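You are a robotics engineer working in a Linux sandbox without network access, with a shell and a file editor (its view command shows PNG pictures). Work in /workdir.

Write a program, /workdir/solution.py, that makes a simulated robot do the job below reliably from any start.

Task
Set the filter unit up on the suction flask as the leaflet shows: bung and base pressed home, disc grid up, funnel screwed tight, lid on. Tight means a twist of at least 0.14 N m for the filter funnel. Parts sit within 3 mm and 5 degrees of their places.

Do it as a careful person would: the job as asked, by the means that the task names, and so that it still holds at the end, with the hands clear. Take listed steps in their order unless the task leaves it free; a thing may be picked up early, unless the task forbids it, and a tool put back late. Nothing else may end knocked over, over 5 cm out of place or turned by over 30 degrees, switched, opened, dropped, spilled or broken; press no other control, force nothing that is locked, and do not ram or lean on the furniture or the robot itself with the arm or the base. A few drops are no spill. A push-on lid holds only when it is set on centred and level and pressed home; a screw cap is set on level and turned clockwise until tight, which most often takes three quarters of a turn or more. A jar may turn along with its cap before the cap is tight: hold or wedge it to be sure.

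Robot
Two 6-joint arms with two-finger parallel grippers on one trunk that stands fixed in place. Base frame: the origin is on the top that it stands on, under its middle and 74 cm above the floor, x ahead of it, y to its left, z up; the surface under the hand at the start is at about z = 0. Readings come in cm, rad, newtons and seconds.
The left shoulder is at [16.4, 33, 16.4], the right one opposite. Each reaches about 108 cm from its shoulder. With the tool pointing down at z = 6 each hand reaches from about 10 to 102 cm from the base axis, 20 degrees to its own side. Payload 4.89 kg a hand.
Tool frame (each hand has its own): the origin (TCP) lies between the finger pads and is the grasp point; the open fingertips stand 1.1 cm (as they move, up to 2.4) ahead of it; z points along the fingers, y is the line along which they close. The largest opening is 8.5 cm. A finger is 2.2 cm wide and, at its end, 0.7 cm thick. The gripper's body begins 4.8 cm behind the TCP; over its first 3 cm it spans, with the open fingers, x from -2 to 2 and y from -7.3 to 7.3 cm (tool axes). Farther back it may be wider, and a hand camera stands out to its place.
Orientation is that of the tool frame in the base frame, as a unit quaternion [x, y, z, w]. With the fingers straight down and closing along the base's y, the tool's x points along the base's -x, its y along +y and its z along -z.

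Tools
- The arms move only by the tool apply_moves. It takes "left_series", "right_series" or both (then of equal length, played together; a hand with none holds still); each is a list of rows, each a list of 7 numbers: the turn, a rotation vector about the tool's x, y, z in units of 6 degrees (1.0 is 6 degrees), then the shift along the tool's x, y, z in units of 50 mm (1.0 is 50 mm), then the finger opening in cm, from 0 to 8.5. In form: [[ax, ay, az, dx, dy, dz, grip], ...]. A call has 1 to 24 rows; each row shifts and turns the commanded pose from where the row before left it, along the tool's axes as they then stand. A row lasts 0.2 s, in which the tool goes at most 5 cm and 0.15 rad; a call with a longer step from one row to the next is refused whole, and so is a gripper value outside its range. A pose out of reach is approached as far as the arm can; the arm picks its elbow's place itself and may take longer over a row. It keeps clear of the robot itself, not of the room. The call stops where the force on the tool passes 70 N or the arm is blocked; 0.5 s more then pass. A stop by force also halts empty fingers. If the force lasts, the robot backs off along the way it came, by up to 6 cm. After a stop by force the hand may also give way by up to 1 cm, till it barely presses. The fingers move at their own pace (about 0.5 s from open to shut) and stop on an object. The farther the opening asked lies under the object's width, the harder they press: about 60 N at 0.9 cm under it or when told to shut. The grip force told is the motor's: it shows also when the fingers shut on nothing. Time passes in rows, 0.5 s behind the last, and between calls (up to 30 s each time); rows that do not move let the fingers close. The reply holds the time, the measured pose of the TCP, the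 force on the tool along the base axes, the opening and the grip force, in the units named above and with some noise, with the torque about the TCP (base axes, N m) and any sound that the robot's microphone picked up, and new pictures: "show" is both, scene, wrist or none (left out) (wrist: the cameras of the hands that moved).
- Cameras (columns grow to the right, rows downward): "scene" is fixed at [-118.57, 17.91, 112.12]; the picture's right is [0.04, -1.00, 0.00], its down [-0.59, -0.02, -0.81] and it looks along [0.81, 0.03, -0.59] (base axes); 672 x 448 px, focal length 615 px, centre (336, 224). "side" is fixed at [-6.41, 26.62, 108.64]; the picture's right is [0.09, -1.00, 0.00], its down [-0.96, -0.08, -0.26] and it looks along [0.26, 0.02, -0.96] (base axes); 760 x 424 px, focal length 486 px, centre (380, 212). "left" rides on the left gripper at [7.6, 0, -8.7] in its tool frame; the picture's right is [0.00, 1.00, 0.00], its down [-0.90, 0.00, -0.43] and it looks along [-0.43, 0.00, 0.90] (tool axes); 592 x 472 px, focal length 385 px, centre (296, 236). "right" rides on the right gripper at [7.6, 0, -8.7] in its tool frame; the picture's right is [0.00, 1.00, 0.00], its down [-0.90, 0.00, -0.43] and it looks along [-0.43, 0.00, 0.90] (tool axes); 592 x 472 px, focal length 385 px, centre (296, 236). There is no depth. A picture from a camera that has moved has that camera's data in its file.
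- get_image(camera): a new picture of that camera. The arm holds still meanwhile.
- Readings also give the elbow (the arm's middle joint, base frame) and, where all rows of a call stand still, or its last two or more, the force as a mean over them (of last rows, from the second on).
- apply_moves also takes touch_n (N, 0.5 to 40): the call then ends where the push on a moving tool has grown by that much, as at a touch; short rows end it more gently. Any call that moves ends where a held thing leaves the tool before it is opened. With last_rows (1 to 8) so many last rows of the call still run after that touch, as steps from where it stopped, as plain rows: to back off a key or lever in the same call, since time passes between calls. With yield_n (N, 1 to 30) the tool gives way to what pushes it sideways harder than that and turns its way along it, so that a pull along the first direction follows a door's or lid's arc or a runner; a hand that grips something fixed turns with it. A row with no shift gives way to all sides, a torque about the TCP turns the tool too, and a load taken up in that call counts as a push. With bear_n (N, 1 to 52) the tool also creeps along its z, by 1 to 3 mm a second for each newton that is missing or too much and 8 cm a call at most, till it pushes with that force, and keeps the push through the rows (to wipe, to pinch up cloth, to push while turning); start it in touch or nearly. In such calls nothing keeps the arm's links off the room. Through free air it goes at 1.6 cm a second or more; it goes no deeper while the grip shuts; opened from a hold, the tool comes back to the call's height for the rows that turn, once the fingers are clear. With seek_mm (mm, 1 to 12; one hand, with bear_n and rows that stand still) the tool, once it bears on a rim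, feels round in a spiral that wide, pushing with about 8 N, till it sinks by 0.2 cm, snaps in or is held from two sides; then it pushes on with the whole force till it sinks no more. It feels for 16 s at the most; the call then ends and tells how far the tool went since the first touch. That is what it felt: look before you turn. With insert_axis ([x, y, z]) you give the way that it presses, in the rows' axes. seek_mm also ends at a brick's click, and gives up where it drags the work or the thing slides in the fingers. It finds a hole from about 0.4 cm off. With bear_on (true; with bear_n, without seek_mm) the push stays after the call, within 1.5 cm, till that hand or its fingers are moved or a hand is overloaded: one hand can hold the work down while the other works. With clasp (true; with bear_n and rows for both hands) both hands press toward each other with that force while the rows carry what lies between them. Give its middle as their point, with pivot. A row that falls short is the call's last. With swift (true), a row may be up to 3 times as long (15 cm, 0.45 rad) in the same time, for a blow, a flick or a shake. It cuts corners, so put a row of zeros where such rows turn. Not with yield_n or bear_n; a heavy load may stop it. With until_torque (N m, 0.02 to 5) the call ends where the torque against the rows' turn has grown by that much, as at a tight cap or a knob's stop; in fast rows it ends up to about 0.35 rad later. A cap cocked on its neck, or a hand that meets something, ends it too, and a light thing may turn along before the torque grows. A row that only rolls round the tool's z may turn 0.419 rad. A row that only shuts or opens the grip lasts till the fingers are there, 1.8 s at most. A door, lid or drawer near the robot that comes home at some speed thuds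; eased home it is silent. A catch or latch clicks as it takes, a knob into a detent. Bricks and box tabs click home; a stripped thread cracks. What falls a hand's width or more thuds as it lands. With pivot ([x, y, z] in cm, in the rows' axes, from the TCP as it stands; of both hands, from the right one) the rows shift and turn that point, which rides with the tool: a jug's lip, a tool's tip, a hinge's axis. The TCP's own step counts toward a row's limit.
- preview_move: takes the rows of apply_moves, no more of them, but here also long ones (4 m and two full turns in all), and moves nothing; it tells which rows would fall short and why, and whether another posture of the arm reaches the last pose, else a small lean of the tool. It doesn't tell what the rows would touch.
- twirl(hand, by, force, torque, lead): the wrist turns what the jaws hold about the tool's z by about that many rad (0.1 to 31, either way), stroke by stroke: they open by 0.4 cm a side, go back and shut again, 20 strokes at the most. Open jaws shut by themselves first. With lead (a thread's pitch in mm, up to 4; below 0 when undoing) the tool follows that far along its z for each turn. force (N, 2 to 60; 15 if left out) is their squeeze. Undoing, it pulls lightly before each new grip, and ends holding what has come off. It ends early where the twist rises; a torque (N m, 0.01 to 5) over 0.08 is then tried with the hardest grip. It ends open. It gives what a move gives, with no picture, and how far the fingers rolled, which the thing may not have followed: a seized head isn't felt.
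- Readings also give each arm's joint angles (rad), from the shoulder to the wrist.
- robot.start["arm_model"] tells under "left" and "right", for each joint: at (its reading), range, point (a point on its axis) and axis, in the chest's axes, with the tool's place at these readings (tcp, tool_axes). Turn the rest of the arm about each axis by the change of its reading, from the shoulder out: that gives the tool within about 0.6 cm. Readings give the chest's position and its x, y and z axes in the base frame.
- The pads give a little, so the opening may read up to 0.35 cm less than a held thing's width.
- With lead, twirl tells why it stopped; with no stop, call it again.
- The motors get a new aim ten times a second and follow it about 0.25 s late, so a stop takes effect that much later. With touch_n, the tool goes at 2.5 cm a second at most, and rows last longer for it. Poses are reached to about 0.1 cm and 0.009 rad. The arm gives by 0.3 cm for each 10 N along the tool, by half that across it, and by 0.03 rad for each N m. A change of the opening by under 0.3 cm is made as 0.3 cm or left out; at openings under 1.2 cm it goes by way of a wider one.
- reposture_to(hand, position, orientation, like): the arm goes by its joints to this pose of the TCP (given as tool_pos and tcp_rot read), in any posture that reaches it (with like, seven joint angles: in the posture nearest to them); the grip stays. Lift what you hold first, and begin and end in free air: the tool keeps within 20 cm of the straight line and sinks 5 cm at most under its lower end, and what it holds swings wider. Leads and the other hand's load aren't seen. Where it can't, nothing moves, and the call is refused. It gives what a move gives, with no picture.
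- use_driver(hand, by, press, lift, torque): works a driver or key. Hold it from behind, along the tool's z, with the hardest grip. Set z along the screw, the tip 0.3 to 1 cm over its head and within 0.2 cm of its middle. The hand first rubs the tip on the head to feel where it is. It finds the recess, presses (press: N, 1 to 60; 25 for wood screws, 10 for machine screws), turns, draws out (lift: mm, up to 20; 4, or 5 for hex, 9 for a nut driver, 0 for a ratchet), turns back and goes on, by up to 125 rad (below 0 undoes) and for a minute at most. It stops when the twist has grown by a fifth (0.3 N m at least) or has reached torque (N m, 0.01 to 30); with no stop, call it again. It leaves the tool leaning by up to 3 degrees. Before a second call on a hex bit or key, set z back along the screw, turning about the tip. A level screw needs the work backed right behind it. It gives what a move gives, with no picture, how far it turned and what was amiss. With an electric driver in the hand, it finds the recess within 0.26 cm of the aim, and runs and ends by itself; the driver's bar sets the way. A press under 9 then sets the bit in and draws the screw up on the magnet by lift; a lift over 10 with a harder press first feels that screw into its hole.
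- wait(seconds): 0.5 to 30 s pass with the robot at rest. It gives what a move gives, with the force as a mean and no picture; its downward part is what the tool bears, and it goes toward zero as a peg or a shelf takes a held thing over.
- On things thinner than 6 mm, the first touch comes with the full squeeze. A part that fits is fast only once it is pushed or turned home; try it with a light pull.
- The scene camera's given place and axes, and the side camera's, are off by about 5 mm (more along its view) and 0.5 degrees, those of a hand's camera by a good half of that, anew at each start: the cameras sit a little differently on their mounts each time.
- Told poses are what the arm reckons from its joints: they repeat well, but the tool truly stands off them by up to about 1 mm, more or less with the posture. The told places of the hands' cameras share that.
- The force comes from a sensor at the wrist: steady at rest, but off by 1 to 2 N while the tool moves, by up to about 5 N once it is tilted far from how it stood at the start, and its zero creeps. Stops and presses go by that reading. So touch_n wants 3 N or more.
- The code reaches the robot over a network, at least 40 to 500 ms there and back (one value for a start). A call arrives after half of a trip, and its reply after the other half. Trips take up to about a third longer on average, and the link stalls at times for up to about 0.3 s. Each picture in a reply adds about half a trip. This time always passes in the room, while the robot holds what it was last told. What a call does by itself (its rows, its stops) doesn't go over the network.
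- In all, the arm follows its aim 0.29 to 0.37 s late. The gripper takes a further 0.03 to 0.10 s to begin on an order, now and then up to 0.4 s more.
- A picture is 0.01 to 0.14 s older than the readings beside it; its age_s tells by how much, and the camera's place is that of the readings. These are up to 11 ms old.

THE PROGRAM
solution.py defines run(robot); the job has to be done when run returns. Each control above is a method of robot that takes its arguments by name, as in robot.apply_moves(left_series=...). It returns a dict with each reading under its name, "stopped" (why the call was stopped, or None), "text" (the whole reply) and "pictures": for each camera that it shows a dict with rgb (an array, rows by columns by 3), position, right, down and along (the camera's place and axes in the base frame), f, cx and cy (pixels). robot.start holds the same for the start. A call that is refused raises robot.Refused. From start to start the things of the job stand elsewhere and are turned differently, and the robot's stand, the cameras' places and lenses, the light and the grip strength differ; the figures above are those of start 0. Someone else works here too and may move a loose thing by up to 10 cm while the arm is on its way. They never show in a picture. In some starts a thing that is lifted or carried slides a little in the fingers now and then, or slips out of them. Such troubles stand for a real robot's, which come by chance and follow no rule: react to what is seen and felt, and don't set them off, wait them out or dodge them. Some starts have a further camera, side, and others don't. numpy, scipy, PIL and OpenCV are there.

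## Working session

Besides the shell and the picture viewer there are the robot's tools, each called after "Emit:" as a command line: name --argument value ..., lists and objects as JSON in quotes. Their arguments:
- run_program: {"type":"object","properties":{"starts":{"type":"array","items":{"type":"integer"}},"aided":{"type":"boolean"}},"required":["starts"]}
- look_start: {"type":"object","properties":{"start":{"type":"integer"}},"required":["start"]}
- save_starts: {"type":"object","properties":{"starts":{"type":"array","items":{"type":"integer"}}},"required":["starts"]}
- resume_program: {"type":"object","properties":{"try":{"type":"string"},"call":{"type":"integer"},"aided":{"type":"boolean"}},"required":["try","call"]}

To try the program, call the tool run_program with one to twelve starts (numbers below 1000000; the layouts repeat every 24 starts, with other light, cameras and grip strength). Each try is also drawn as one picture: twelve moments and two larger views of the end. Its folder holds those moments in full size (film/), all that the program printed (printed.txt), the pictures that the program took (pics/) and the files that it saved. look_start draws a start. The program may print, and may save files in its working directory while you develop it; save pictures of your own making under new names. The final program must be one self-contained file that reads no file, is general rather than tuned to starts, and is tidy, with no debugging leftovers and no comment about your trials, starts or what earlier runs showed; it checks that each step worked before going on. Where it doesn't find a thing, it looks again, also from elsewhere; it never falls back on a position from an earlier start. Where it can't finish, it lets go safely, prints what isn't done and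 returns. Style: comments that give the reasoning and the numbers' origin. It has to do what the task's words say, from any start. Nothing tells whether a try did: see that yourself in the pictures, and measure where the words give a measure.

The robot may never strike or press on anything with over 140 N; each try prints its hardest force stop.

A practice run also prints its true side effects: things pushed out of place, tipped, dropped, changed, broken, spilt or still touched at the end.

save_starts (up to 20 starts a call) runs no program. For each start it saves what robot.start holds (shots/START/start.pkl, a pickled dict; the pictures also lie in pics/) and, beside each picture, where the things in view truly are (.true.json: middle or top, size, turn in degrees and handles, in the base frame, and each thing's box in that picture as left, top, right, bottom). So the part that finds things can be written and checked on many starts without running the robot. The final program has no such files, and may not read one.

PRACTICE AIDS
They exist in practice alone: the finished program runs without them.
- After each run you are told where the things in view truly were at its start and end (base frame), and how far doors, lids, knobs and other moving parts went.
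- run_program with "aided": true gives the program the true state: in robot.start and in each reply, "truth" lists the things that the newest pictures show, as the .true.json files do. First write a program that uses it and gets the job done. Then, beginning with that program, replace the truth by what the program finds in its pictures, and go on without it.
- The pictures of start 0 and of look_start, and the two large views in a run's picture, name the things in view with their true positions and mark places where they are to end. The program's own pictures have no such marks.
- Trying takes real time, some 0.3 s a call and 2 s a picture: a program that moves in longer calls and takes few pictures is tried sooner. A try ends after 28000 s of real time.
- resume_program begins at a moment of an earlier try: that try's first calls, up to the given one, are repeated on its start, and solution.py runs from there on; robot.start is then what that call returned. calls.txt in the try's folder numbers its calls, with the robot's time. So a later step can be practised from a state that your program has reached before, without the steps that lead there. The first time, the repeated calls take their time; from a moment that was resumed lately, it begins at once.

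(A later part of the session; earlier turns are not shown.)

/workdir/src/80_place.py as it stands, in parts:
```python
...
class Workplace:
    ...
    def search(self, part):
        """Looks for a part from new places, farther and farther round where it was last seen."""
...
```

View /workdir/v/m1.png

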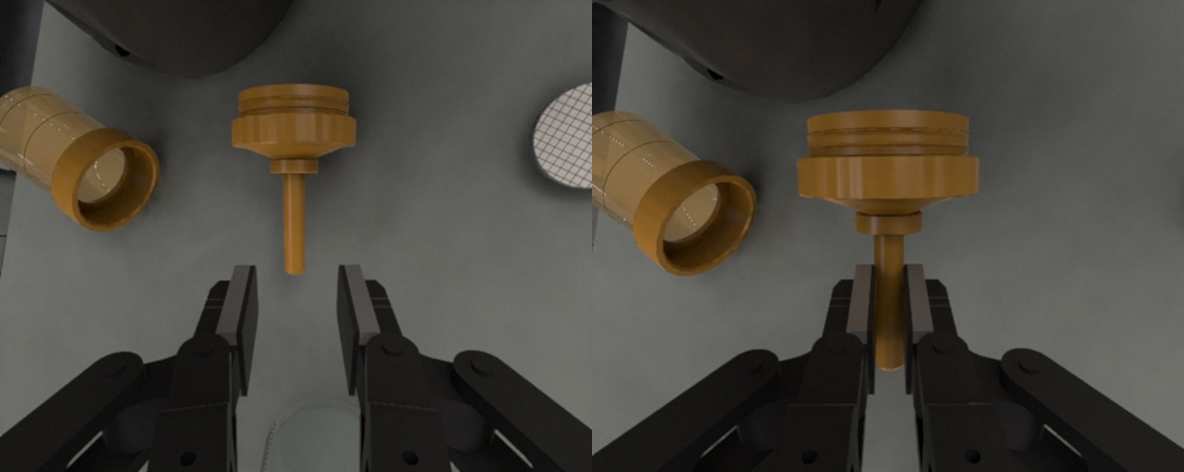

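View /workdir/runs/052_start102/film.png

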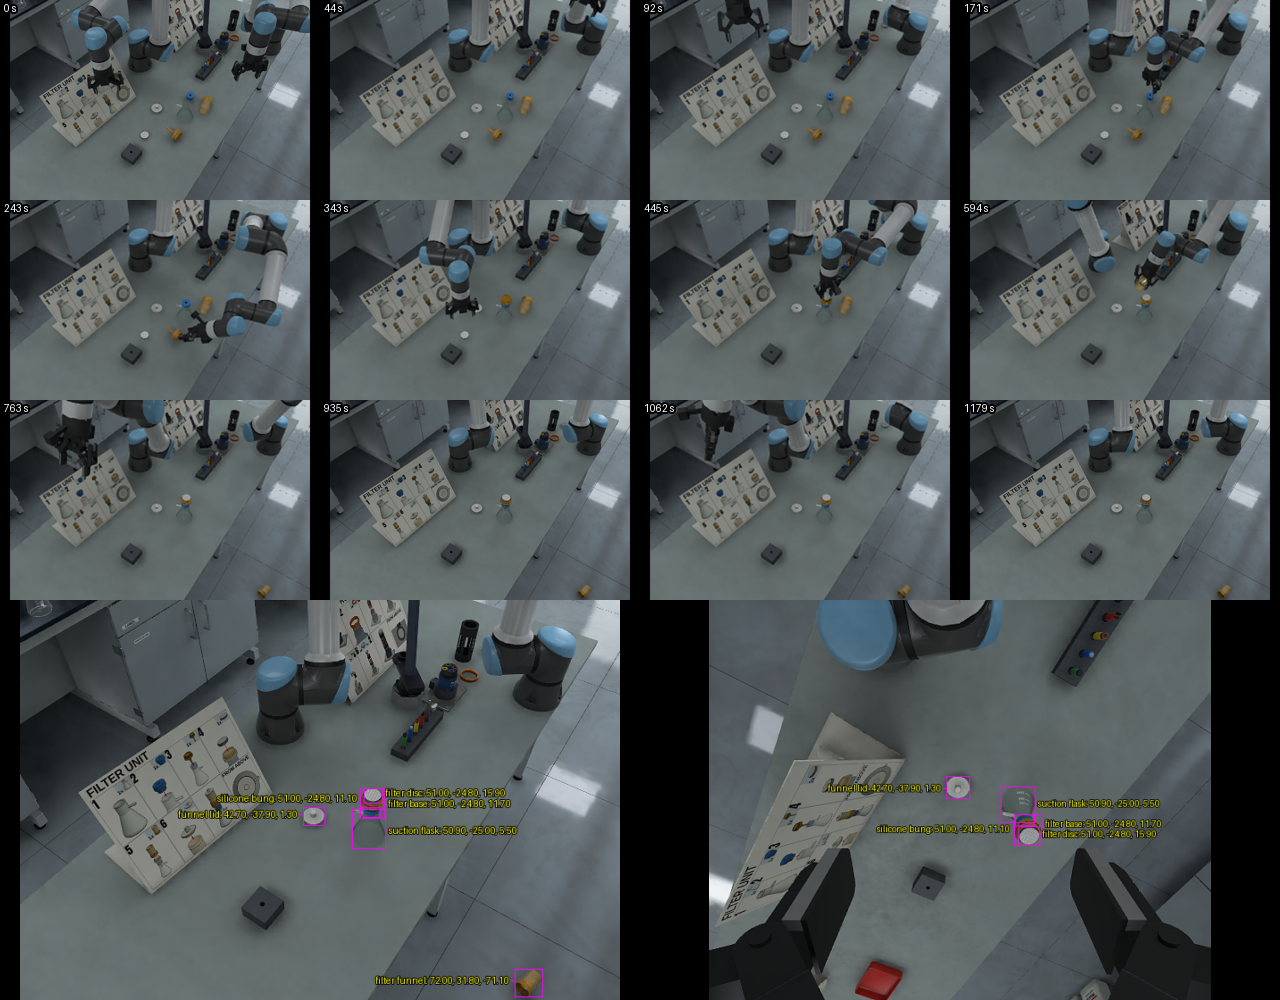

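```bash
cd /workdir; cat > dev/slips.py <<'E'
import glob,re,numpy as np,sys
tot={}
for f in sorted(glob.glob('/workdir/runs/0*/log.txt')):
    r=f.split('/')[-2]
    if int(r[:3])<int(sys.argv[1]): continue
    try: T={int(l.split()[0]):float(l.split()[1]) for l in open(f[:-7]+'calls.txt') if l[0].isdigit()}
    except: T={}
    g=None; o=[]; art=False
    for l in open(f):
        m=re.match(r'\[(\d+) \d+s\]\s+(.*)',l)
        if not m: continue
        n,x=int(m[1]),m[2]
        if x.startswith('grip way'): g=(x.split()[-1],x.split()[2],n); tot[g[0]]=tot.get(g[0],0)+1; art=False
        if 'DROPPED' in x: art=True
        if 'left the tool' in x: last=x
        if 'Slipped' in x and x.startswith('SETBACK') and not art and g: o.append(f"SLIP {g[0]} {g[1]} +{T.get(n,0)-T.get(g[2]+4,0):.0f}s z{re.search(r', ([\d.]+)\] F',last)[1]}")
        if x.startswith('hold ') and g:
            v=np.array(re.findall(r'\[([^\]]*)\]',x)[1].split(),float)
            if abs(v[:3]).max()>.25 or abs(v[3:]).max()>2.5 or x.count("'")>4: o.append(f"slide {g[0]} {g[1]} {v[[0,2,4]]}{'W' if x.count(chr(39))>4 else ''}")
    if o: print(r,'; '.join(o))
print(tot)
E
python3 dev/slips.py 30
```

```text
030_start8 slide bung -30 [ 0.01 -0.01 -0.06]W
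031_start0 slide bung -0 [-0.01  0.01 -0.06]W; slide bung -0 [ 0.   -0.    0.03]W
031_start11 slide bung -45 [-0.01 -0.    0.03]W; slide bung -45 [ 0.   -0.    0.03]W
031_start8 slide bung -30 [-0.  0. -0.]W; slide lid -15 [-0.    0.    0.02]W
037_start0 slide bung -0 [-0.01  0.01 -0.11]W; slide bung -0 [ 0.01 -0.01  0.06]W; slide disc -0 [ 0.   -0.   -0.02]W
037_start2 slide bung -15 [-0.01  0.01 -0.05]W; slide bung -15 [-0.    0.01 -0.12]W; slide bung -15 [ 0.01 -0.01  0.17]W
037_start8 slide bung -30 [ 0.01 -0.01 -0.05]W
039_start3 slide bung -0 [-0.01  0.02 -0.09]W; slide bung -0 [ 0.01 -0.01  0.09]W
039_start4 slide base 30 [-0.    0.    0.04]W; slide lid -0 [-0.    0.    0.04]W
039_start5 slide bung -65 [-0.01  0.01  0.09]W; slide bung -55 [-0.01  0.01  0.04]W; slide bung -55 [ 0.   -0.    0.04]W; slide bung -55 [-0.    0.    0.04]W; slide bung -55 [-0.    0.    0.06]W; slide bung -55 [ 0.01 -0.    0.04]W; slide bung -55 [ 0.   -0.    0.03]W; slide bung -55 [ 0.01 -0.    0.02]W; slide bung -55 [ 0.01 -0.01  0.03]W
039_start7 slide base 45 [-0.01  0.01  0.1 ]W; slide base 45 [ 0.   -0.   -0.01]W; slide base 45 [-0.01  0.01  0.05]W
039_start8 slide bung -30 [ 0.01 -0.01 -0.05]W; slide funnel -150 [-0.07  0.1   0.81]W; slide funnel -150 [0.   0.   0.02]W; slide funnel 60 [ 0.01 -0.02 -2.65]
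040_start12 slide bung -0 [-0.    0.   -0.06]W; slide base 45 [ 0.04  0.28 -1.07]; SLIP funnel 45 +5s z12.8; slide lid -15 [-0.   -0.    0.06]W
040_start5 slide bung -30 [-0.  0. -0.]W
040_start6 slide bung -0 [-0.    0.   -0.01]W; slide bung -0 [ 0.01 -0.01  0.05]W
040_start9 slide lid -30 [ 0.    0.   -0.06]W
042_start14 slide bung 15 [-0.01  0.01 -0.08]W; slide bung 15 [ 0.01 -0.01  0.04]W
042_start16 slide bung -0 [-0.01  0.01 -0.04]W; slide bung -0 [ 0.   -0.01  0.05]W; SLIP base 135 +11s z10.38; SLIP base 75 +4s z11.49; SLIP disc -0 +2s z16.24
042_start17 slide disc -30 [-0.    0.   -0.07]W
042_start18 slide bung 15 [-0.    0.01 -0.01]W
042_start19 SLIP base 45 +4s z12.34
042_start7 slide bung -0 [-0.    0.    0.01]W; SLIP base 60 +3s z12.56; slide base 30 [-0.    0.   -0.01]W
044_start20 slide bung 15 [0.   0.   0.01]W
044_start21 slide bung -0 [ 0.01 -0.   -0.07]W; slide base 30 [-0.26  0.06 -2.09]
044_start24 SLIP bung -0 +7s z17.81; slide bung -90 [-0.01  0.    0.  ]W; SLIP disc -0 +5s z20.74
044_start26 slide bung 15 [ 0.   -0.01 -0.02]W; SLIP base 75 +2s z6.55; SLIP base 135 +15s z11.25; SLIP base 30 +2s z6.07; SLIP base 30 +6s z9.69; SLIP funnel 30 +7s z14.8
044_start32 slide bung -30 [-0.01  0.01  0.05]W; slide bung -30 [-0.    0.   -0.03]W
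044_start37 slide bung -0 [ 0.01 -0.    0.04]W; slide base 45 [ 0.   -0.    0.01]W; SLIP disc -0 +5s z29.42
044_start40 slide base 45 [-0.    0.    0.02]W; slide lid -0 [-0.    0.01 -0.02]W
044_start43 slide funnel 90 [-0.01 -0.06 -3.6 ]; SLIP lid 45 +8s z13.56
045_start49 slide bung -0 [-0.02  0.02 -0.14]W; slide bung -0 [-0.02  0.02 -0.13]W; slide bung -0 [ 0.01 -0.01  0.05]W
045_start51 SLIP base 60 +2s z6.39; SLIP base -155 +16s z12.64; slide funnel 90 [-0.28 -0.02 -2.11]
045_start53 slide bung 15 [ 0.01 -0.01 -0.02]W; slide bung 120 [-0.01  0.01 -0.07]W; SLIP bung 120 +18s z19.98
045_start55 slide bung 15 [ 0.01  0.   -0.06]W; slide bung 120 [-0.01  0.01  0.04]W; slide bung 30 [-0.01  0.01 -0.01]W; slide bung 30 [ 0.   -0.    0.01]W
045_start58 slide bung 30 [-0.01  0.01 -0.03]W
045_start62 slide bung 15 [ 0.    0.   -0.04]W; slide funnel 60 [-0.03  0.06 -3.05]
045_start68 SLIP base -135 +13s z12.53; slide funnel 75 [-0.01 -0.01 -0.27]W
050_start37 slide disc -60 [ 0.   -0.    0.04]W; SLIP disc -45 +20s z7.82; SLIP disc -0 +8s z29.23
051_start58 slide bung -150 [-0.02  0.03 -0.14]W; slide bung 45 [-0.    0.01 -0.03]W
052_start102 SLIP funnel 90 +8s z24.49; SLIP funnel 90 +14s z16.77
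052_start106 slide bung -35 [ 0.    0.   -0.02]W
052_start108 slide bung -0 [-0.01  0.01 -0.06]W; slide bung -0 [ 0.   -0.01  0.04]W
052_start109 SLIP base -105 +11s z22.96
{'bung': 83, 'base': 99, 'disc': 95, 'funnel': 123, 'lid': 54, 'flask': 5}
```

```bash
cd /workdir; ls; cat solution.py; cat dev/harness.py; wc -l src/*.py; cat dev/ck.py; cat dev/sm.sh
```

```text
dev
pics
runs
shots
solution.py
src
start0
v
import sys; sys.path.insert(0,'/workdir/dev')
import harness
def run(robot): harness.main(robot,setbacks=12)
# dev wrapper: logs, checkpoints, resume
import sys,os; sys.path.insert(0,'/workdir/dev')
from exp import *
import lib, traceback
from t_map import draw
from mont import mont
class Spy:
    def __init__(s,robot,n=0): s.r=robot; s.start=robot.start; s.Refused=robot.Refused; s.n=n; s.T={}; s.upd(robot.start)
    def upd(s,r): s.T.update({t['name']:t for t in r.get('truth',[])})
    def __getattr__(s,k):
        f=getattr(s.r,k)
        def g(**kw):
            if DROP and k=='apply_moves' and len(kw)==1 and job.place.load:
                (h,(part,_)),=job.place.load.items(); rows=kw.get(h+'_series')
                if rows and DROP.get(part.name) and np.any(np.array(rows)[:,:6]):
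                    n=DROP[part.name]; DROP[part.name]=max(0,n-len(rows))
                    if n<=len(rows):
                        rows=[list(x) for x in rows[:n+1]]; g0=rows[0][6]
                        for x in rows[max(0,n-2):]: x[6]=min(8.5,g0+2.0)
                        s.n+=2; f(**{h+'_series':rows}); r=dict(f(**{h+'_series':[[0]*6+[g0]]*3})); s.upd(r)
                        r['stopped']='the held thing left the tool'; log('DROPPED left the tool [\'',part.name,r[h+'_tool_pos']); return r
            s.n+=1; r=f(**kw); s.upd(r)
            if k!='get_image':
                h='left' if 'left_series' in kw else 'right'; opt={a:b for a,b in kw.items() if 'series' not in a}
                extra=[l for l in r['text'].split('\n') if not l.startswith(('left_','right_','chest','time','left joints','right joints'))]
                rows=kw.get(h+'_series',[[0]*7])
                if opt or extra or (not np.any(np.array(rows)[:,:6]) and r[h+'_gripper_force']>2): log(f"  {h[0]} {opt} n{len(rows)} g{rows[-1][6]:.1f}",r[h+'_tool_pos'],'F',r[h+'_force'],'M',r[h+'_moment'],'op',r[h+'_opening'],r[h+'_gripper_force'],[e.replace('the force on the tool changed by as much as was asked','TOUCH').split('; the commanded')[0].replace('stopped in row','st').replace(f' ({h} hand)','')[:170] for e in extra] or '')
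            return r
        return g
spy=None; t0=time.time(); fitn=[0]
def log(*a):
    with open('log.txt','a') as f: print(f'[{spy.n} {time.time()-t0:.0f}s]',*a,file=f)
def true(part):
    t=spy.T.get(NAMES[part.name]); return f"TRUE {t['centre']} y{t['yaw']} t{t['tilt']} z{t['foot_top_z'][0]}" if t else ''
def say(part,P): return f"{part.middle(P)} tilt {angle(P[:3,2],Z)/DEG:.1f} z {P[2,3]:.2f}"
def short(a):
    if isinstance(a,Part): return a.name
    if isinstance(a,str): return a
    if isinstance(a,Way): return f"way({a.hand} {np.arctan2(-a.hold.tool[0,2],-a.hold.tool[2,2])/DEG:.0f} c{a.cost:.1f})"
    return ''
def trace(cls,name):
    f=getattr(cls,name)
    def g(self,*a,**k):
        log(name,*[x for x in map(short,a) if x]); return f(self,*a,**k)
    setattr(cls,name,g)
lastfit=[]
def save_fit(tag,fit):
    pickle.dump((fit.pose,fit.views),open(f'fit_{spy.n:04d}_{tag}.pkl','wb'))
    try: cv2.imwrite(f'fit_{spy.n:04d}_{tag}.jpg',mont([cv2.resize(draw(v,[fit],2,30),(330,330)) for v in fit.views[-3:]],3))
    except Exception as e: log('nodraw',e)
def instrument():
    View.__getstate__=lambda s:{k:v for k,v in s.__dict__.items() if k not in('edges','colours')}
    Rig.__getstate__=lambda s:{k:({a:b for a,b in v.items() if a!='pictures'} if k=='readings' else v) for k,v in s.__dict__.items() if k!='robot'}
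    Job.__getstate__=lambda s:{k:v for k,v in s.__dict__.items() if k!='troubles'}
    fi=Fit.__init__
    def init(s,*a,**k): fi(s,*a,**k); lastfit[:]=lastfit[-3:]+[s]
    Fit.__init__=init
    for n in 'pick_up grip deliver lay_down set_on press_home screw_tight let_go locate withdraw make_room'.split(): trace(Job,n)
    for n in 'search lose'.split(): trace(Workplace,n)
    def after(cls,name,fn):
        f=getattr(cls,name)
        def g(self,*a,**k):
            r=None
            try: r=f(self,*a,**k); return r
            finally: fn(self,r,*a)
        setattr(cls,name,g)
    def conf(s,r,part,views,*a):
        f=lastfit[-1]; log('confirm',part.name,r,len(views),'m%.2f s%.2f n%d'%(getattr(f,'merit',-1),f.support,f.count),say(part,f.pose),true(part)); save_fit('c'+part.name,f)
    after(Workplace,'confirm',conf)
    def insp(s,r,part,views,*a):
        f=min(lastfit[-3:],key=lambda f:unlikeness(f.pose,s.place.poses.get(part,lastfit[-1].pose))); log('inspect',r,part.name,len(views),'s%.2f n%d'%(f.support,f.count),say(part,f.pose),true(part)); save_fit('i'+part.name,f)
    after(Job,'inspect',insp)
    def hold(s,r,hand):
        view=lastfit[-1].views[0]; part,h=s.place.load[view.name]; f=min(lastfit[-3:],key=lambda f:norm((f.pose-view.tool@inv(h.tool)).ravel()))
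        log('hold',part.name,['%.2f'%x.support for x in lastfit[-3:] if x.views[0] is view],f.count,f.offset*f.spread*[1,1,1,57,57,57],say(part,f.pose),true(part)); save_fit('h'+part.name,f)
    after(Job,'check_hold',hold)
    after(Groping,'missed',lambda s,r,o:log('    MISS',o,'z %.2f'%job.held_pose(*job.place.load)[2,3],'next',s.best()))
    lg=Job.let_go
    def let_go(s,hand):
        if hand in s.place.load: log('    PUT',s.place.load[hand][0].name,s.held_pose(hand)[:3,3]-flat(s.place.last_seen[FLASK]))
        return lg(s,hand)
    Job.let_go=let_go
    after(Workplace,'accept',lambda s,r,part,views,*a:log('spot',part.name,r,len(views),say(part,s.poses[part]) if r else '',true(part)))
    after(Survey,'cover',lambda s,r,*a:pickle.dump((s.views,[s.rig.latest[c] for c in s.rig.fixed_cameras],dict(spy.T)),open(f'sv_{spy.n}.pkl','wb')))
    sg=lib.sightings
    def sight(part,*a,**k):
        F=sorted(sg(part,*a,**k),key=lambda f:-f.merit); log('  sightings',[(round(f.merit,2),*map(int,part.middle(f.pose)[:2]),int(angle(f.pose[:3,2],Z)/DEG)) for f in F[:3]]); return F
    lib.sightings=sight
    def checkpoint(s,*a): pickle.dump(s,open(f'ck_{spy.n}.pkl','wb')); log('CHECKPOINT')
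    m=Job.mount
    def mount(s,part):
        if part in s.place.stack: return
        if part.name==STOP[0]: checkpoint(s); raise SystemExit
        checkpoint(s)
        try: return m(s,part)
        except Exception as e:
            log('SETBACK',repr(e)); STOP[1]-=1
            if STOP[1]<0: print('too many',repr(e)); traceback.print_exc(file=open('log.txt','a')); raise SystemExit
            raise
    Job.mount=mount
STOP=[None,3]; DROP={}
def relink(job):
    N={p.name:p for p in PARTS}
    def fix(x):
        if isinstance(x,Part): return N[x.name]
        if type(x) is dict: return {fix(k):fix(v) for k,v in x.items()}
        if type(x) in(list,tuple,set): return type(x)(fix(v) for v in x)
        return x
    for o in job,job.place: o.__dict__.update(fix(o.__dict__))
    job.place.__dict__.setdefault('mapped_without',{BASE:1}); job.place.__dict__.setdefault('handled',set(PARTS[1:len(job.place.stack)+1])); [job.place.__dict__.setdefault(k,np.zeros(GRID_SIZE[:2],bool)) for k in('bare','cluttered')]; job.place.bench.__dict__.setdefault('origins',np.zeros(len(job.place.bench.points))); job.place.bench.__dict__.setdefault('stations',1); job.place.__dict__.setdefault('dead_ends',{h:[] for h in HANDS})
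def first_sight(job,run):
    import glob,re
    if job.place.bare.any() or job.place.top is None: return
    n=sorted(int(re.search(r'ck_(\d+)',f)[1]) for f in glob.glob(f'/workdir/runs/{run}/ck_*'))[1]
    j=pickle.load(open(f'/workdir/runs/{run}/ck_{n}.pkl','rb')); relink(j)
    V=[v for h in HANDS for v in j.rig.open_handed[h][2::3]]
    r=roughness(V); t=((r>ROUGH)|(j.place.bench.measured()>2))&(distance_to_cylinders(PLACES+Z,j.place.obstacles()+MAST)>3); job.place.cluttered=ndimage.grey_closing(t,7); job.place.bare=(r>0)&~job.place.cluttered
def main(robot,resume=None,stop=None,setbacks=3,drop=()):
    global spy,t0,job
    np.set_printoptions(legacy='1.25'); t0=time.time()
    STOP[:]=stop,setbacks; rng=np.random.default_rng(int(np.sum(robot.start['pictures']['scene']['rgb'])) if robot.start.get('pictures',{}).get('scene') else 0); DROP.update({p:int(rng.integers(7,28)) for p in drop})
    if not hasattr(Job,'_i'): instrument(); Job._i=1
    try:
        if resume:
            spy=Spy(robot,resume[1]); job=pickle.load(open(f'/workdir/runs/{resume[0]}/ck_{resume[1]}.pkl','rb')); job.rig.robot=spy; relink(job); first_sight(job,resume[0]); job.troubles=(Setback,robot.Refused)
        else: spy=Spy(robot); job=Job(spy)
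        job.run()
    except SystemExit: pass
    print('stack',len(job.place.stack),'calls',spy.n,'real',round(time.time()-t0),'cpu',round(time.process_time()))
    10 src/00_head.py
   125 src/10_geometry.py
   190 src/20_arm.py
   218 src/30_plan.py
   237 src/40_view.py
   200 src/50_fit.py
    64 src/52_parts.py
   197 src/54_find.py
    84 src/56_holds.py
   140 src/60_rig.py
   132 src/70_survey.py
   323 src/80_place.py
   177 src/84_grasp.py
   474 src/90_job.py
  2571 total
from t_find import *
import harness
def ck(r,n):
    job=pickle.load(open(f'/workdir/runs/{r}/ck_{n}.pkl','rb')); harness.relink(job); return job
def mapimg(pl,marks=(),scale=5):
    H=pl.bench.heights; im=cv2.applyColorMap(np.uint8(np.clip(H*9,0,255)),cv2.COLORMAP_JET); im[H==0]=90; im[(H>pl.bench.measured())]//=2
    im=cv2.resize(im,None,fx=scale,fy=scale,interpolation=0)
    px=lambda p:(int((p[1]-GRID_LOW[1]+.5)*scale),int((p[0]-GRID_LOW[0]+.5)*scale))
    for p,P in pl.poses.items(): cv2.circle(im,px(p.middle(P)),int(p.radius*scale),(255,255,255),1); cv2.putText(im,p.name[:2],px(p.middle(P)),0,.4,(255,255,255))
    for b in pl.rig.balls():
        if b[2]<20: cv2.circle(im,px(b),int(b[3]*scale),(0,0,0),1)
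    for m in marks: cv2.circle(im,px(m),3,(255,0,255),-1)
    return im[20*scale:150*scale,35*scale:215*scale]
def lean(hold): return round(np.arctan2(-hold.tool[0,2],-hold.tool[2,2])/DEG)
def why(P,pose,holds,hands=HANDS):
  for h in hands:
    for hold in holds:
        tools=pose@np.array([turn(s*Z) for s in circle(24)])@hold.tool
        tools=tools[(tools[:,2,2]<.05)&(abs(tools[:,2,1])<.6)]
        if not len(tools): continue
        runs=np.stack([tools@shift(-6*Z),tools@shift(-3*Z),tools,shift(1.5*Z)@tools,shift(3*Z)@tools],1)
        sp=P.space(h,hold.width,pose,3); J,l=sp.rate(runs,P.swing[h]); k=np.argmax(l)
        if l[k]>-9:
            c,g=sp.gaps(J[k]); i,b=np.unravel_index(np.argmin(g),g.shape); print(h,hold.width,lean(hold),l[k].round(2),'step',i,'ball',b,c[i,b],J[k,2])
def pics(run,rig,near=None,within_=40):
    import glob,json; V=[]
    for f in sorted(glob.glob(f'/workdir/runs/{run}/pics/*.json')):
        if 'true' in f: continue
        c=json.load(open(f)); name=f.split('_')[-1][:-5]
        if name not in HANDS or near is not None and norm(np.array(c['position'])-near)>within_: continue
        v=View(name,cv2.imread(f[:-4]+'png')[...,::-1].copy(),frame(c['position'],c['along'],c['right']),float(c['f']),np.array([c['cx'],c['cy']])-.5,FIXED_BALLS); v.pose=v.told@rig.mount[name]; v.file=f.split('/')[-1]; V.append(v)
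    return V
#!/bin/bash
# summary of runs
cd /workdir/runs
for r in "$@"; do echo "== $r"; python3 - $r <<'P'
import sys,re
L=open(sys.argv[1]+'/log.txt').read().split('\n'); miss=0; o=[]; srch=False
for l in L:
    m=re.match(r'\[(\d+) (\d+)s\]\s+(.*)',l)
    if not m: continue
    n,t,x=m.groups()
    if x.startswith('MISS'): miss+=1
    elif x.startswith('PUT'): o.append(f'{x[4:6]}@'+x.split()[-1].rstrip(']')+(f'm{miss}' if miss else '')); miss=0
    elif x.startswith('grip '): o.append(x[9:].split(' c')[0].replace('right ','r').replace('left ','l'))
    elif x.startswith('SETBACK'): o.append('SLIP' if 'Slipped' in x else f'@{n} '+x[8:110].upper())
    elif x.startswith('search'): o.append('S:'+x[7:9]); srch=True
    elif x.startswith('spot') and 'True' in x and (srch or int(n)>140): o.append(f'found{n} t'+re.search(r'tilt (\d+)',x)[1]+'/'+(re.search(r' t(\d+) z',x) or '??')[1]); srch=False
    elif x.startswith('lose'): o.append('lose:'+x[5:7])
    elif x.startswith('CHECK'): o.append(f'@{n}')
    elif 'until_torque' in x: o.append('T' if 'torque grew' in x else 't')
    if 'heard' in x and 'thud' not in x: o.append(re.search(r"heard: ([^']*)",x)[1])
    if 'leant' in x or 'passed its' in x: o.append(f'@{n} !!'+x[x.rfind(', \'') if 'passed' in x else x.rfind('[\''):][:70])
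print(' '.join(o))
P
done
```

```bash
cd /workdir; cat src/56_holds.py src/84_grasp.py
```

```text
# ---------------------------------------------------------------------------
# Where each part goes, and the ways to hold it.
# ---------------------------------------------------------------------------

TOUCH = 4.0     # N: just over what the force sensor is off by while the tool moves
# The part that takes it, and the heights of its foot over the bench: where it meets that part's
# rim, under which it has surely gone in, where it rests unpressed, and where it is home.
# slack is how far off the middle it still goes in, under a push of so many N: a taper guides bung and
# stem if they are pushed firmly, the others would only tilt. The order is the leaflet's.
Seat = collections.namedtuple("Seat", "carrier rim entered loose home slack push")
SEATS = {BUNG: Seat(FLASK, 11.0, 10.3, 9.8, 9.7, 0.22, 10.0),
         BASE: Seat(BUNG, 12.4, 9.0, 7.7, 7.6, 0.2, 20.0),
         DISC: Seat(BASE, 15.8, 15.6, 15.4, 15.4, 0.09, TOUCH),
         FUNNEL: Seat(BASE, 15.8, 15.5, 15.2, 14.75, 0.11, TOUCH),
         LID: Seat(FUNNEL, 22.55, 22.25, 22.0, 22.0, 0.2, TOUCH)}
PLAY = 1.8      # by how much the fingers open wider than what they go round


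class Hold:
    """A way to hold a part, the same from every side of its axis.

    The pads meet it at height, where it has that width, depth behind their
    tips. lean is the angle between the fingers and the part's downward axis,
    positive with the camera toward its foot. Where the part is low, a leaning
    pad meets it aside from its middle, so that its corner stays off the bench.
    cost tells how unhandy the hold is for setting the part on; None if unfit.
    """

    def __init__(self, width, height, depth=0.0, aside=0.0, lean=0.0, cost=None):
        self.width, self.cost = width, cost
        self.contact = np.array([aside * np.sign(round(np.sin(2 * lean), 3)), 0, fingertip(width) - depth])
        # The tool in the part's frame.
        self.tool = shift(height * Z) @ turn(lean * Y) @ frame(np.zeros(3), -Z, X) @ shift(-self.contact)

    def suits(self, part):
        """Whether the part stays off the palm, the knuckles and the camera."""
        balls = np.vstack([gripper_balls(self.width), CAMERA_BALLS])
        balls = balls[balls[:, 3] > 2]
        gaps = distance_to_cylinders(apply(self.tool, balls[:, :3]), part.cylinders(np.eye(4)))
        return np.all(gaps > balls[:, 3] + 0.3)


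def holds_of(part):
    for degrees in range(-165, 181, 15):
        lean, steep = degrees * DEG, abs(degrees)
        # A long part's foot is seen best from a camera that leans toward it.
        long_cost = abs(degrees - 35) / 30 if steep <= 90 else None
        # A short one hides its seat from a camera that leans the other way.
        short_cost = max(degrees / 25, -degrees / 12) if steep <= 45 else None
        if part is FLASK and steep <= 90:
            yield Hold(4.2, 10.4, 1.0, 0.0, lean)
        if part is BUNG:
            yield Hold(4.2, 2.05, 0.8, 0.3, lean, short_cost) if steep < 120 else Hold(4.2, 1.6, 0.6, 0.6, lean)
        if part is BASE:
            yield Hold(5.5, 6.55, 1.3, 0.0, lean, long_cost)
        if part is DISC:
            # The tips end 0.45 cm over its foot, for it sinks 0.4 cm into the base.
            yield Hold(4.1, 0.75 if steep <= 90 else 0.2, 0.3, 0.7, lean, 0 if steep == 0 else None)
        if part is FUNNEL:
            yield Hold(5.35, 6.0, 1.3, 0.0, lean, long_cost)
            yield Hold(5.76, 1.0, 1.2, 0.0, lean)
        if part is LID and steep <= 45:
            yield Hold(1.6, 2.1, 0.8, 0.5, lean, short_cost)
        if part is LID and steep > 45:
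            yield Hold(5.7, 0.8, 0.6, 0.4, lean)


def makeshifts(part):
    """Holds by the very fingertips, just to get a part out of a corner."""
    places = {BUNG: [(4.2, 2.05)], BASE: [(5.5, 6.55), (1.0, 2.5)], DISC: [(4.1, 0.8)],
              FUNNEL: [(5.45, 7.0), (5.76, 0.8)], LID: [(1.6, 2.1)]}[part]
    holds = [Hold(width, height, 0.6, 0.7 * (part.height < 3), lean)
             for width, height in places for lean in circle(36) - 175 * DEG]
    # What has rolled up to something leaves no room for a finger on that side, but can be taken by its ends.
    if part in (BUNG, DISC, FUNNEL):
        for sense in (-1, 1):
            holds.append(Hold(part.height, 0.0, 1.3 - part.radius))
            holds[-1].tool = shift(part.height / 2 * Z) @ turn(sense * np.pi / 2 * X) @ holds[-1].tool
    return [hold for hold in holds if hold.suits(part)]


HOLDS = {part: [hold for hold in holds_of(part) if hold.suits(part)] for part in PARTS}
# For screwing, the funnel is taken from above, as deep as the knuckles allow.
TWIST = Hold(5.4, FUNNEL.height, 2.6)
# ---------------------------------------------------------------------------
# Choosing the hand and the hold, and where to change them if need be.
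# ---------------------------------------------------------------------------

STAND_OFF = 6.0     # from here the hand goes straight in, with the part in the middle of its picture
HOVER = 3.0         # and from this height a part is let straight down
REGRASP = 8.0       # the cost of a change of grip; an unhandy hold or a tight corner costs 1 to 3
FULL_SWING = 26.0   # from this far off its axis, a shoulder's housing gets past the whole stack
# tool is the tool's pose in the part's frame, joints the posture from which it goes in.
Way = collections.namedtuple("Way", "cost hand hold tool joints")


class Planner:
    """The ways to take one part and to set it somewhere, as things stand now."""

    def __init__(self, place, part, failures):
        self.place, self.part, self.failures = place, part, failures
        self.work = [flat(place.last_seen[FLASK]), place.last_seen[part]]
        self.parked = {hand: place.parking(hand, self.work) for hand in HANDS}
        self.swing = {hand: place.swing(hand) for hand in HANDS}

    def space(self, hand, width, pose, rise):
        shut = gripper_balls(width)     # the tips move forward as the fingers close
        return Space(hand, self.parked[OTHER[hand]], self.place.obstacles(self.part), self.place.bench.field,
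                     self.place.rig.bumps[hand], min(width + PLAY, WIDE_OPEN), shut[shut[:, 3] < 0.5],
                     self.part.cylinders(pose) + self.part.cylinders(shift(rise * Z) @ pose))

    def ways(self, hand, hold, pose, rise, setting, sides=24):
        """The sides from which a hold can be taken at a pose, or given up there; the best first.

        The empty hand moves along its fingers, the loaded one straight up or down by rise.
        """
        grasps = np.array([turn(side * Z) for side in circle(sides)]) @ hold.tool
        tools = pose @ grasps
        # The fingers point no higher than level, and close along a line that is roughly level.
        usable = (tools[:, 2, 2] < 0.05) & (np.abs(tools[:, 2, 1]) < 0.6)
        grasps, tools = grasps[usable], tools[usable]
        if not len(tools):
            return []
        runs = np.stack([tools @ shift(-STAND_OFF * Z), tools @ shift(-STAND_OFF / 2 * Z), tools,
                         shift(rise / 2 * Z) @ tools, shift(rise * Z) @ tools], 1)
        space = self.space(hand, hold.width, pose, rise)
        joints, least = space.rate(runs[:, ::-1] if setting else runs, self.swing[hand])
        found = []
        for grasp, tool, run in zip(grasps[least > 0], tools[least > 0], joints[least > 0]):
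            cramped = np.mean(np.clip(2.5 - space.clearance(run), 0, None) ** 2) / 2
            # The last joint needs some way left for corrections.
            cramped += 3 * max(0.0, np.abs(run[:, 5]).max() - 2.7)
            far = self.place.remoteness(hand, run[0], self.place.rig.joints(hand)) / 150
            # Whatever the lean, the fingers don't go a third time to where they have failed.
            failed = sum(norm(tool[:3, 3] - other[:3, 3]) < 2.5 and abs(tool[:3, 1] @ other[:3, 1]) > 0.95
                         for other in self.failures)
            if failed < 2:
                found.append(Way(cramped + far + 4 * abs(tool[2, 1]) + 4 * failed, hand, hold, grasp, run[0]))
        return sorted(found, key=cost_of)

    def takings(self, hand, hold, pose, sides=24):
        return self.ways(hand, hold, pose, lift_of(self.part, pose), False, sides)

    def releases(self, hand, hold, pose, felt=0.2):
        """The last bit of the way down is left to the sense of touch."""
        return self.ways(hand, hold, shift(felt * Z) @ pose, HOVER - felt, True)

    def seatings(self, hand, hold):
        seat = SEATS[self.part]
        # Fingertips may come down on the seat's rim, so the last bit is left to the sense of touch.
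        foot = seat.loose + 0.4
        return self.ways(hand, hold, shift(self.work[0] + foot * Z), seat.rim + HOVER - foot, True)

    def direct(self):
        """For each hand and hold that can set the part on its seat, the cost of that."""
        return {(hand, hold): hold.cost + ways[0].cost for hand in HANDS for hold in HOLDS[self.part]
                if hold.cost is not None for ways in [self.seatings(hand, hold)] if ways}

    def free_spots(self):
        """A few places with room all round."""
        place = self.place
        room = np.min([place.bench.field[:, :, 1], place.bench.field[:, :, 12] - 5,
                       distance_to_cylinders(PLACES + Z, place.obstacles(self.part)),
                       distance_to_cylinders(PLACES + Z, MAST) - 5,
                       distance_to_cylinders(PLACES + Z, COLUMN["left"] + COLUMN["right"]) - 10], 0)
        room = place.top * np.minimum(room, 14) - 0.02 * norm(PLACES - self.work[1])
        for _ in range(6):
            if room.max() > 5:
                spot = PLACES.reshape(-1, 3)[np.argmax(room)]
                room[within(14, spot)] = 0
                yield spot

    def layings(self):
        """Pairs of a pose in which to let the part go, and the pose in which it then rests."""
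        part = self.part
        # A flat part that is let go on its edge, leaning, tips onto its foot: a way to turn it over.
        tilts = {BUNG: [(0, 0), (90, 90)], BASE: [(90, 90)], DISC: [(0, 0), (45, 0), (90, 90)],
                 FUNNEL: [(0, 0), (91, 91)], LID: [(0, 0), (45, 0), (75, 0)]}[part]
        for spot, (released, rest) in itertools.product(self.free_spots(), tilts):
            for yaw in circle(8 if released else 1):
                yield part.resting(spot, released * DEG, yaw), part.resting(spot, rest * DEG, yaw)

    def detours(self):
        """What each hand and hold costs, with up to three changes of grip; and where to change."""
        @functools.cache
        def reachable(pose):
            return {(hand, hold): ways[0].cost for hand in HANDS for hold in HOLDS[self.part]
                    for ways in [self.takings(hand, hold, np.reshape(pose, (4, 4)), 8)] if ways}

        costs, layings = dict(self.direct), list(self.layings())
        for _ in range(3):
            onward = [min((cost + costs.get(key, np.inf) for key, cost in reachable(tuple(rest.flat)).items()),
                          default=np.inf) + 4 * angle(released[:3, 2], rest[:3, 2]) for released, rest in layings]
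            for rest_cost, (released, _) in zip(onward, layings):
                for key, cost in reachable(tuple(released.flat)).items():
                    costs[key] = min(costs.get(key, np.inf), REGRASP + cost + rest_cost)
        return costs, [(cost, *laying) for cost, laying in zip(onward, layings) if cost < np.inf]

    def grasps(self):
        """The ways to take the part from which it can reach its seat; the best first."""
        pose = self.place.poses[self.part]
        takings = [way for hand in HANDS for hold in HOLDS[self.part] for way in self.takings(hand, hold, pose)]

        def rated(costs):
            ways = [way._replace(cost=way.cost + costs.get((way.hand, way.hold), np.inf)) for way in takings]
            return sorted((way for way in ways if way.cost < np.inf), key=cost_of)

        ways = rated(self.direct)
        if takings and (not ways or ways[0].cost > REGRASP + 4):
            ways = rated(self.detours[0])
        return ways or self.makeshift_grasps(pose)

    def makeshift_grasps(self, pose):
        """Ways to take the part with any hold in which it can be laid down to advantage."""
        found = []
        for hand, hold in itertools.product(HANDS, makeshifts(self.part)):
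            ways = self.takings(hand, hold, pose, 48)
            if ways and any(self.releases(hand, hold, released) for _, released, _ in self.detours[1]):
                found += ways
        return sorted(found, key=cost_of)


def crampedness(place, spot, shoulder_room):
    """The cost of turning the funnel by half a turn, if the flask stood at that spot."""
    if any(norm(flat(spot - shoulder_of(hand))) < shoulder_room for hand in HANDS):
        return np.inf
    trial = place.supposing(spot, PARTS[:PARTS.index(FUNNEL) + 1])
    planner = Planner(trial, FUNNEL, [])
    options = [planner.ways(hand, TWIST, trial.poses[FUNNEL], HOVER, False) for hand in HANDS]
    return min((ways[11].cost for ways in options if len(ways) > 11), default=np.inf)


def removal(planner, shoulder_room):
    """A way to take the flask by its neck, and a short step that gives the arms room to work on it."""
    place, here = planner.place, planner.work[0]
    others = FIXTURES + [c for part, pose in place.poses.items() if norm(flat(pose[:3, 3]) - here) > 1
                         for c in part.cylinders(pose)]
    takings = sorted((way for hand in HANDS for hold in HOLDS[FLASK]
                      for way in planner.takings(hand, hold, shift(here))), key=cost_of)
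    for distance in (4.0, 8.0, 12.0):
        spots = here + ring(distance, 0, 12)
        room = np.minimum(place.bench.field[cells(spots + Z)], distance_to_cylinders(spots + Z, others))
        spots = spots[(room > FLASK.radius + 1) & (place.top[cells(spots[:, :2])] > 0)]
        costs = np.array([crampedness(place, spot, shoulder_room) for spot in spots])
        for spot in spots[np.argsort(costs)[:np.isfinite(costs).sum()]]:
            there = Planner(place.supposing(spot, place.stack), FLASK, [])
            for way in takings[:60]:
                if any(np.allclose(way.tool, other.tool) for other in there.takings(way.hand, way.hold, shift(spot))):
                    return way, spot - here
    raise Setback("the flask stands where no hand can work on it")


def cost_of(way):
    return way.cost


def lift_of(part, pose):
    """How far to lift a part straight up. An upright base has its stem in a hole."""
    return 0.6 if part is FLASK else 7.0 if part is BASE and pose[2, 2] > 0.9 else HOVER
```

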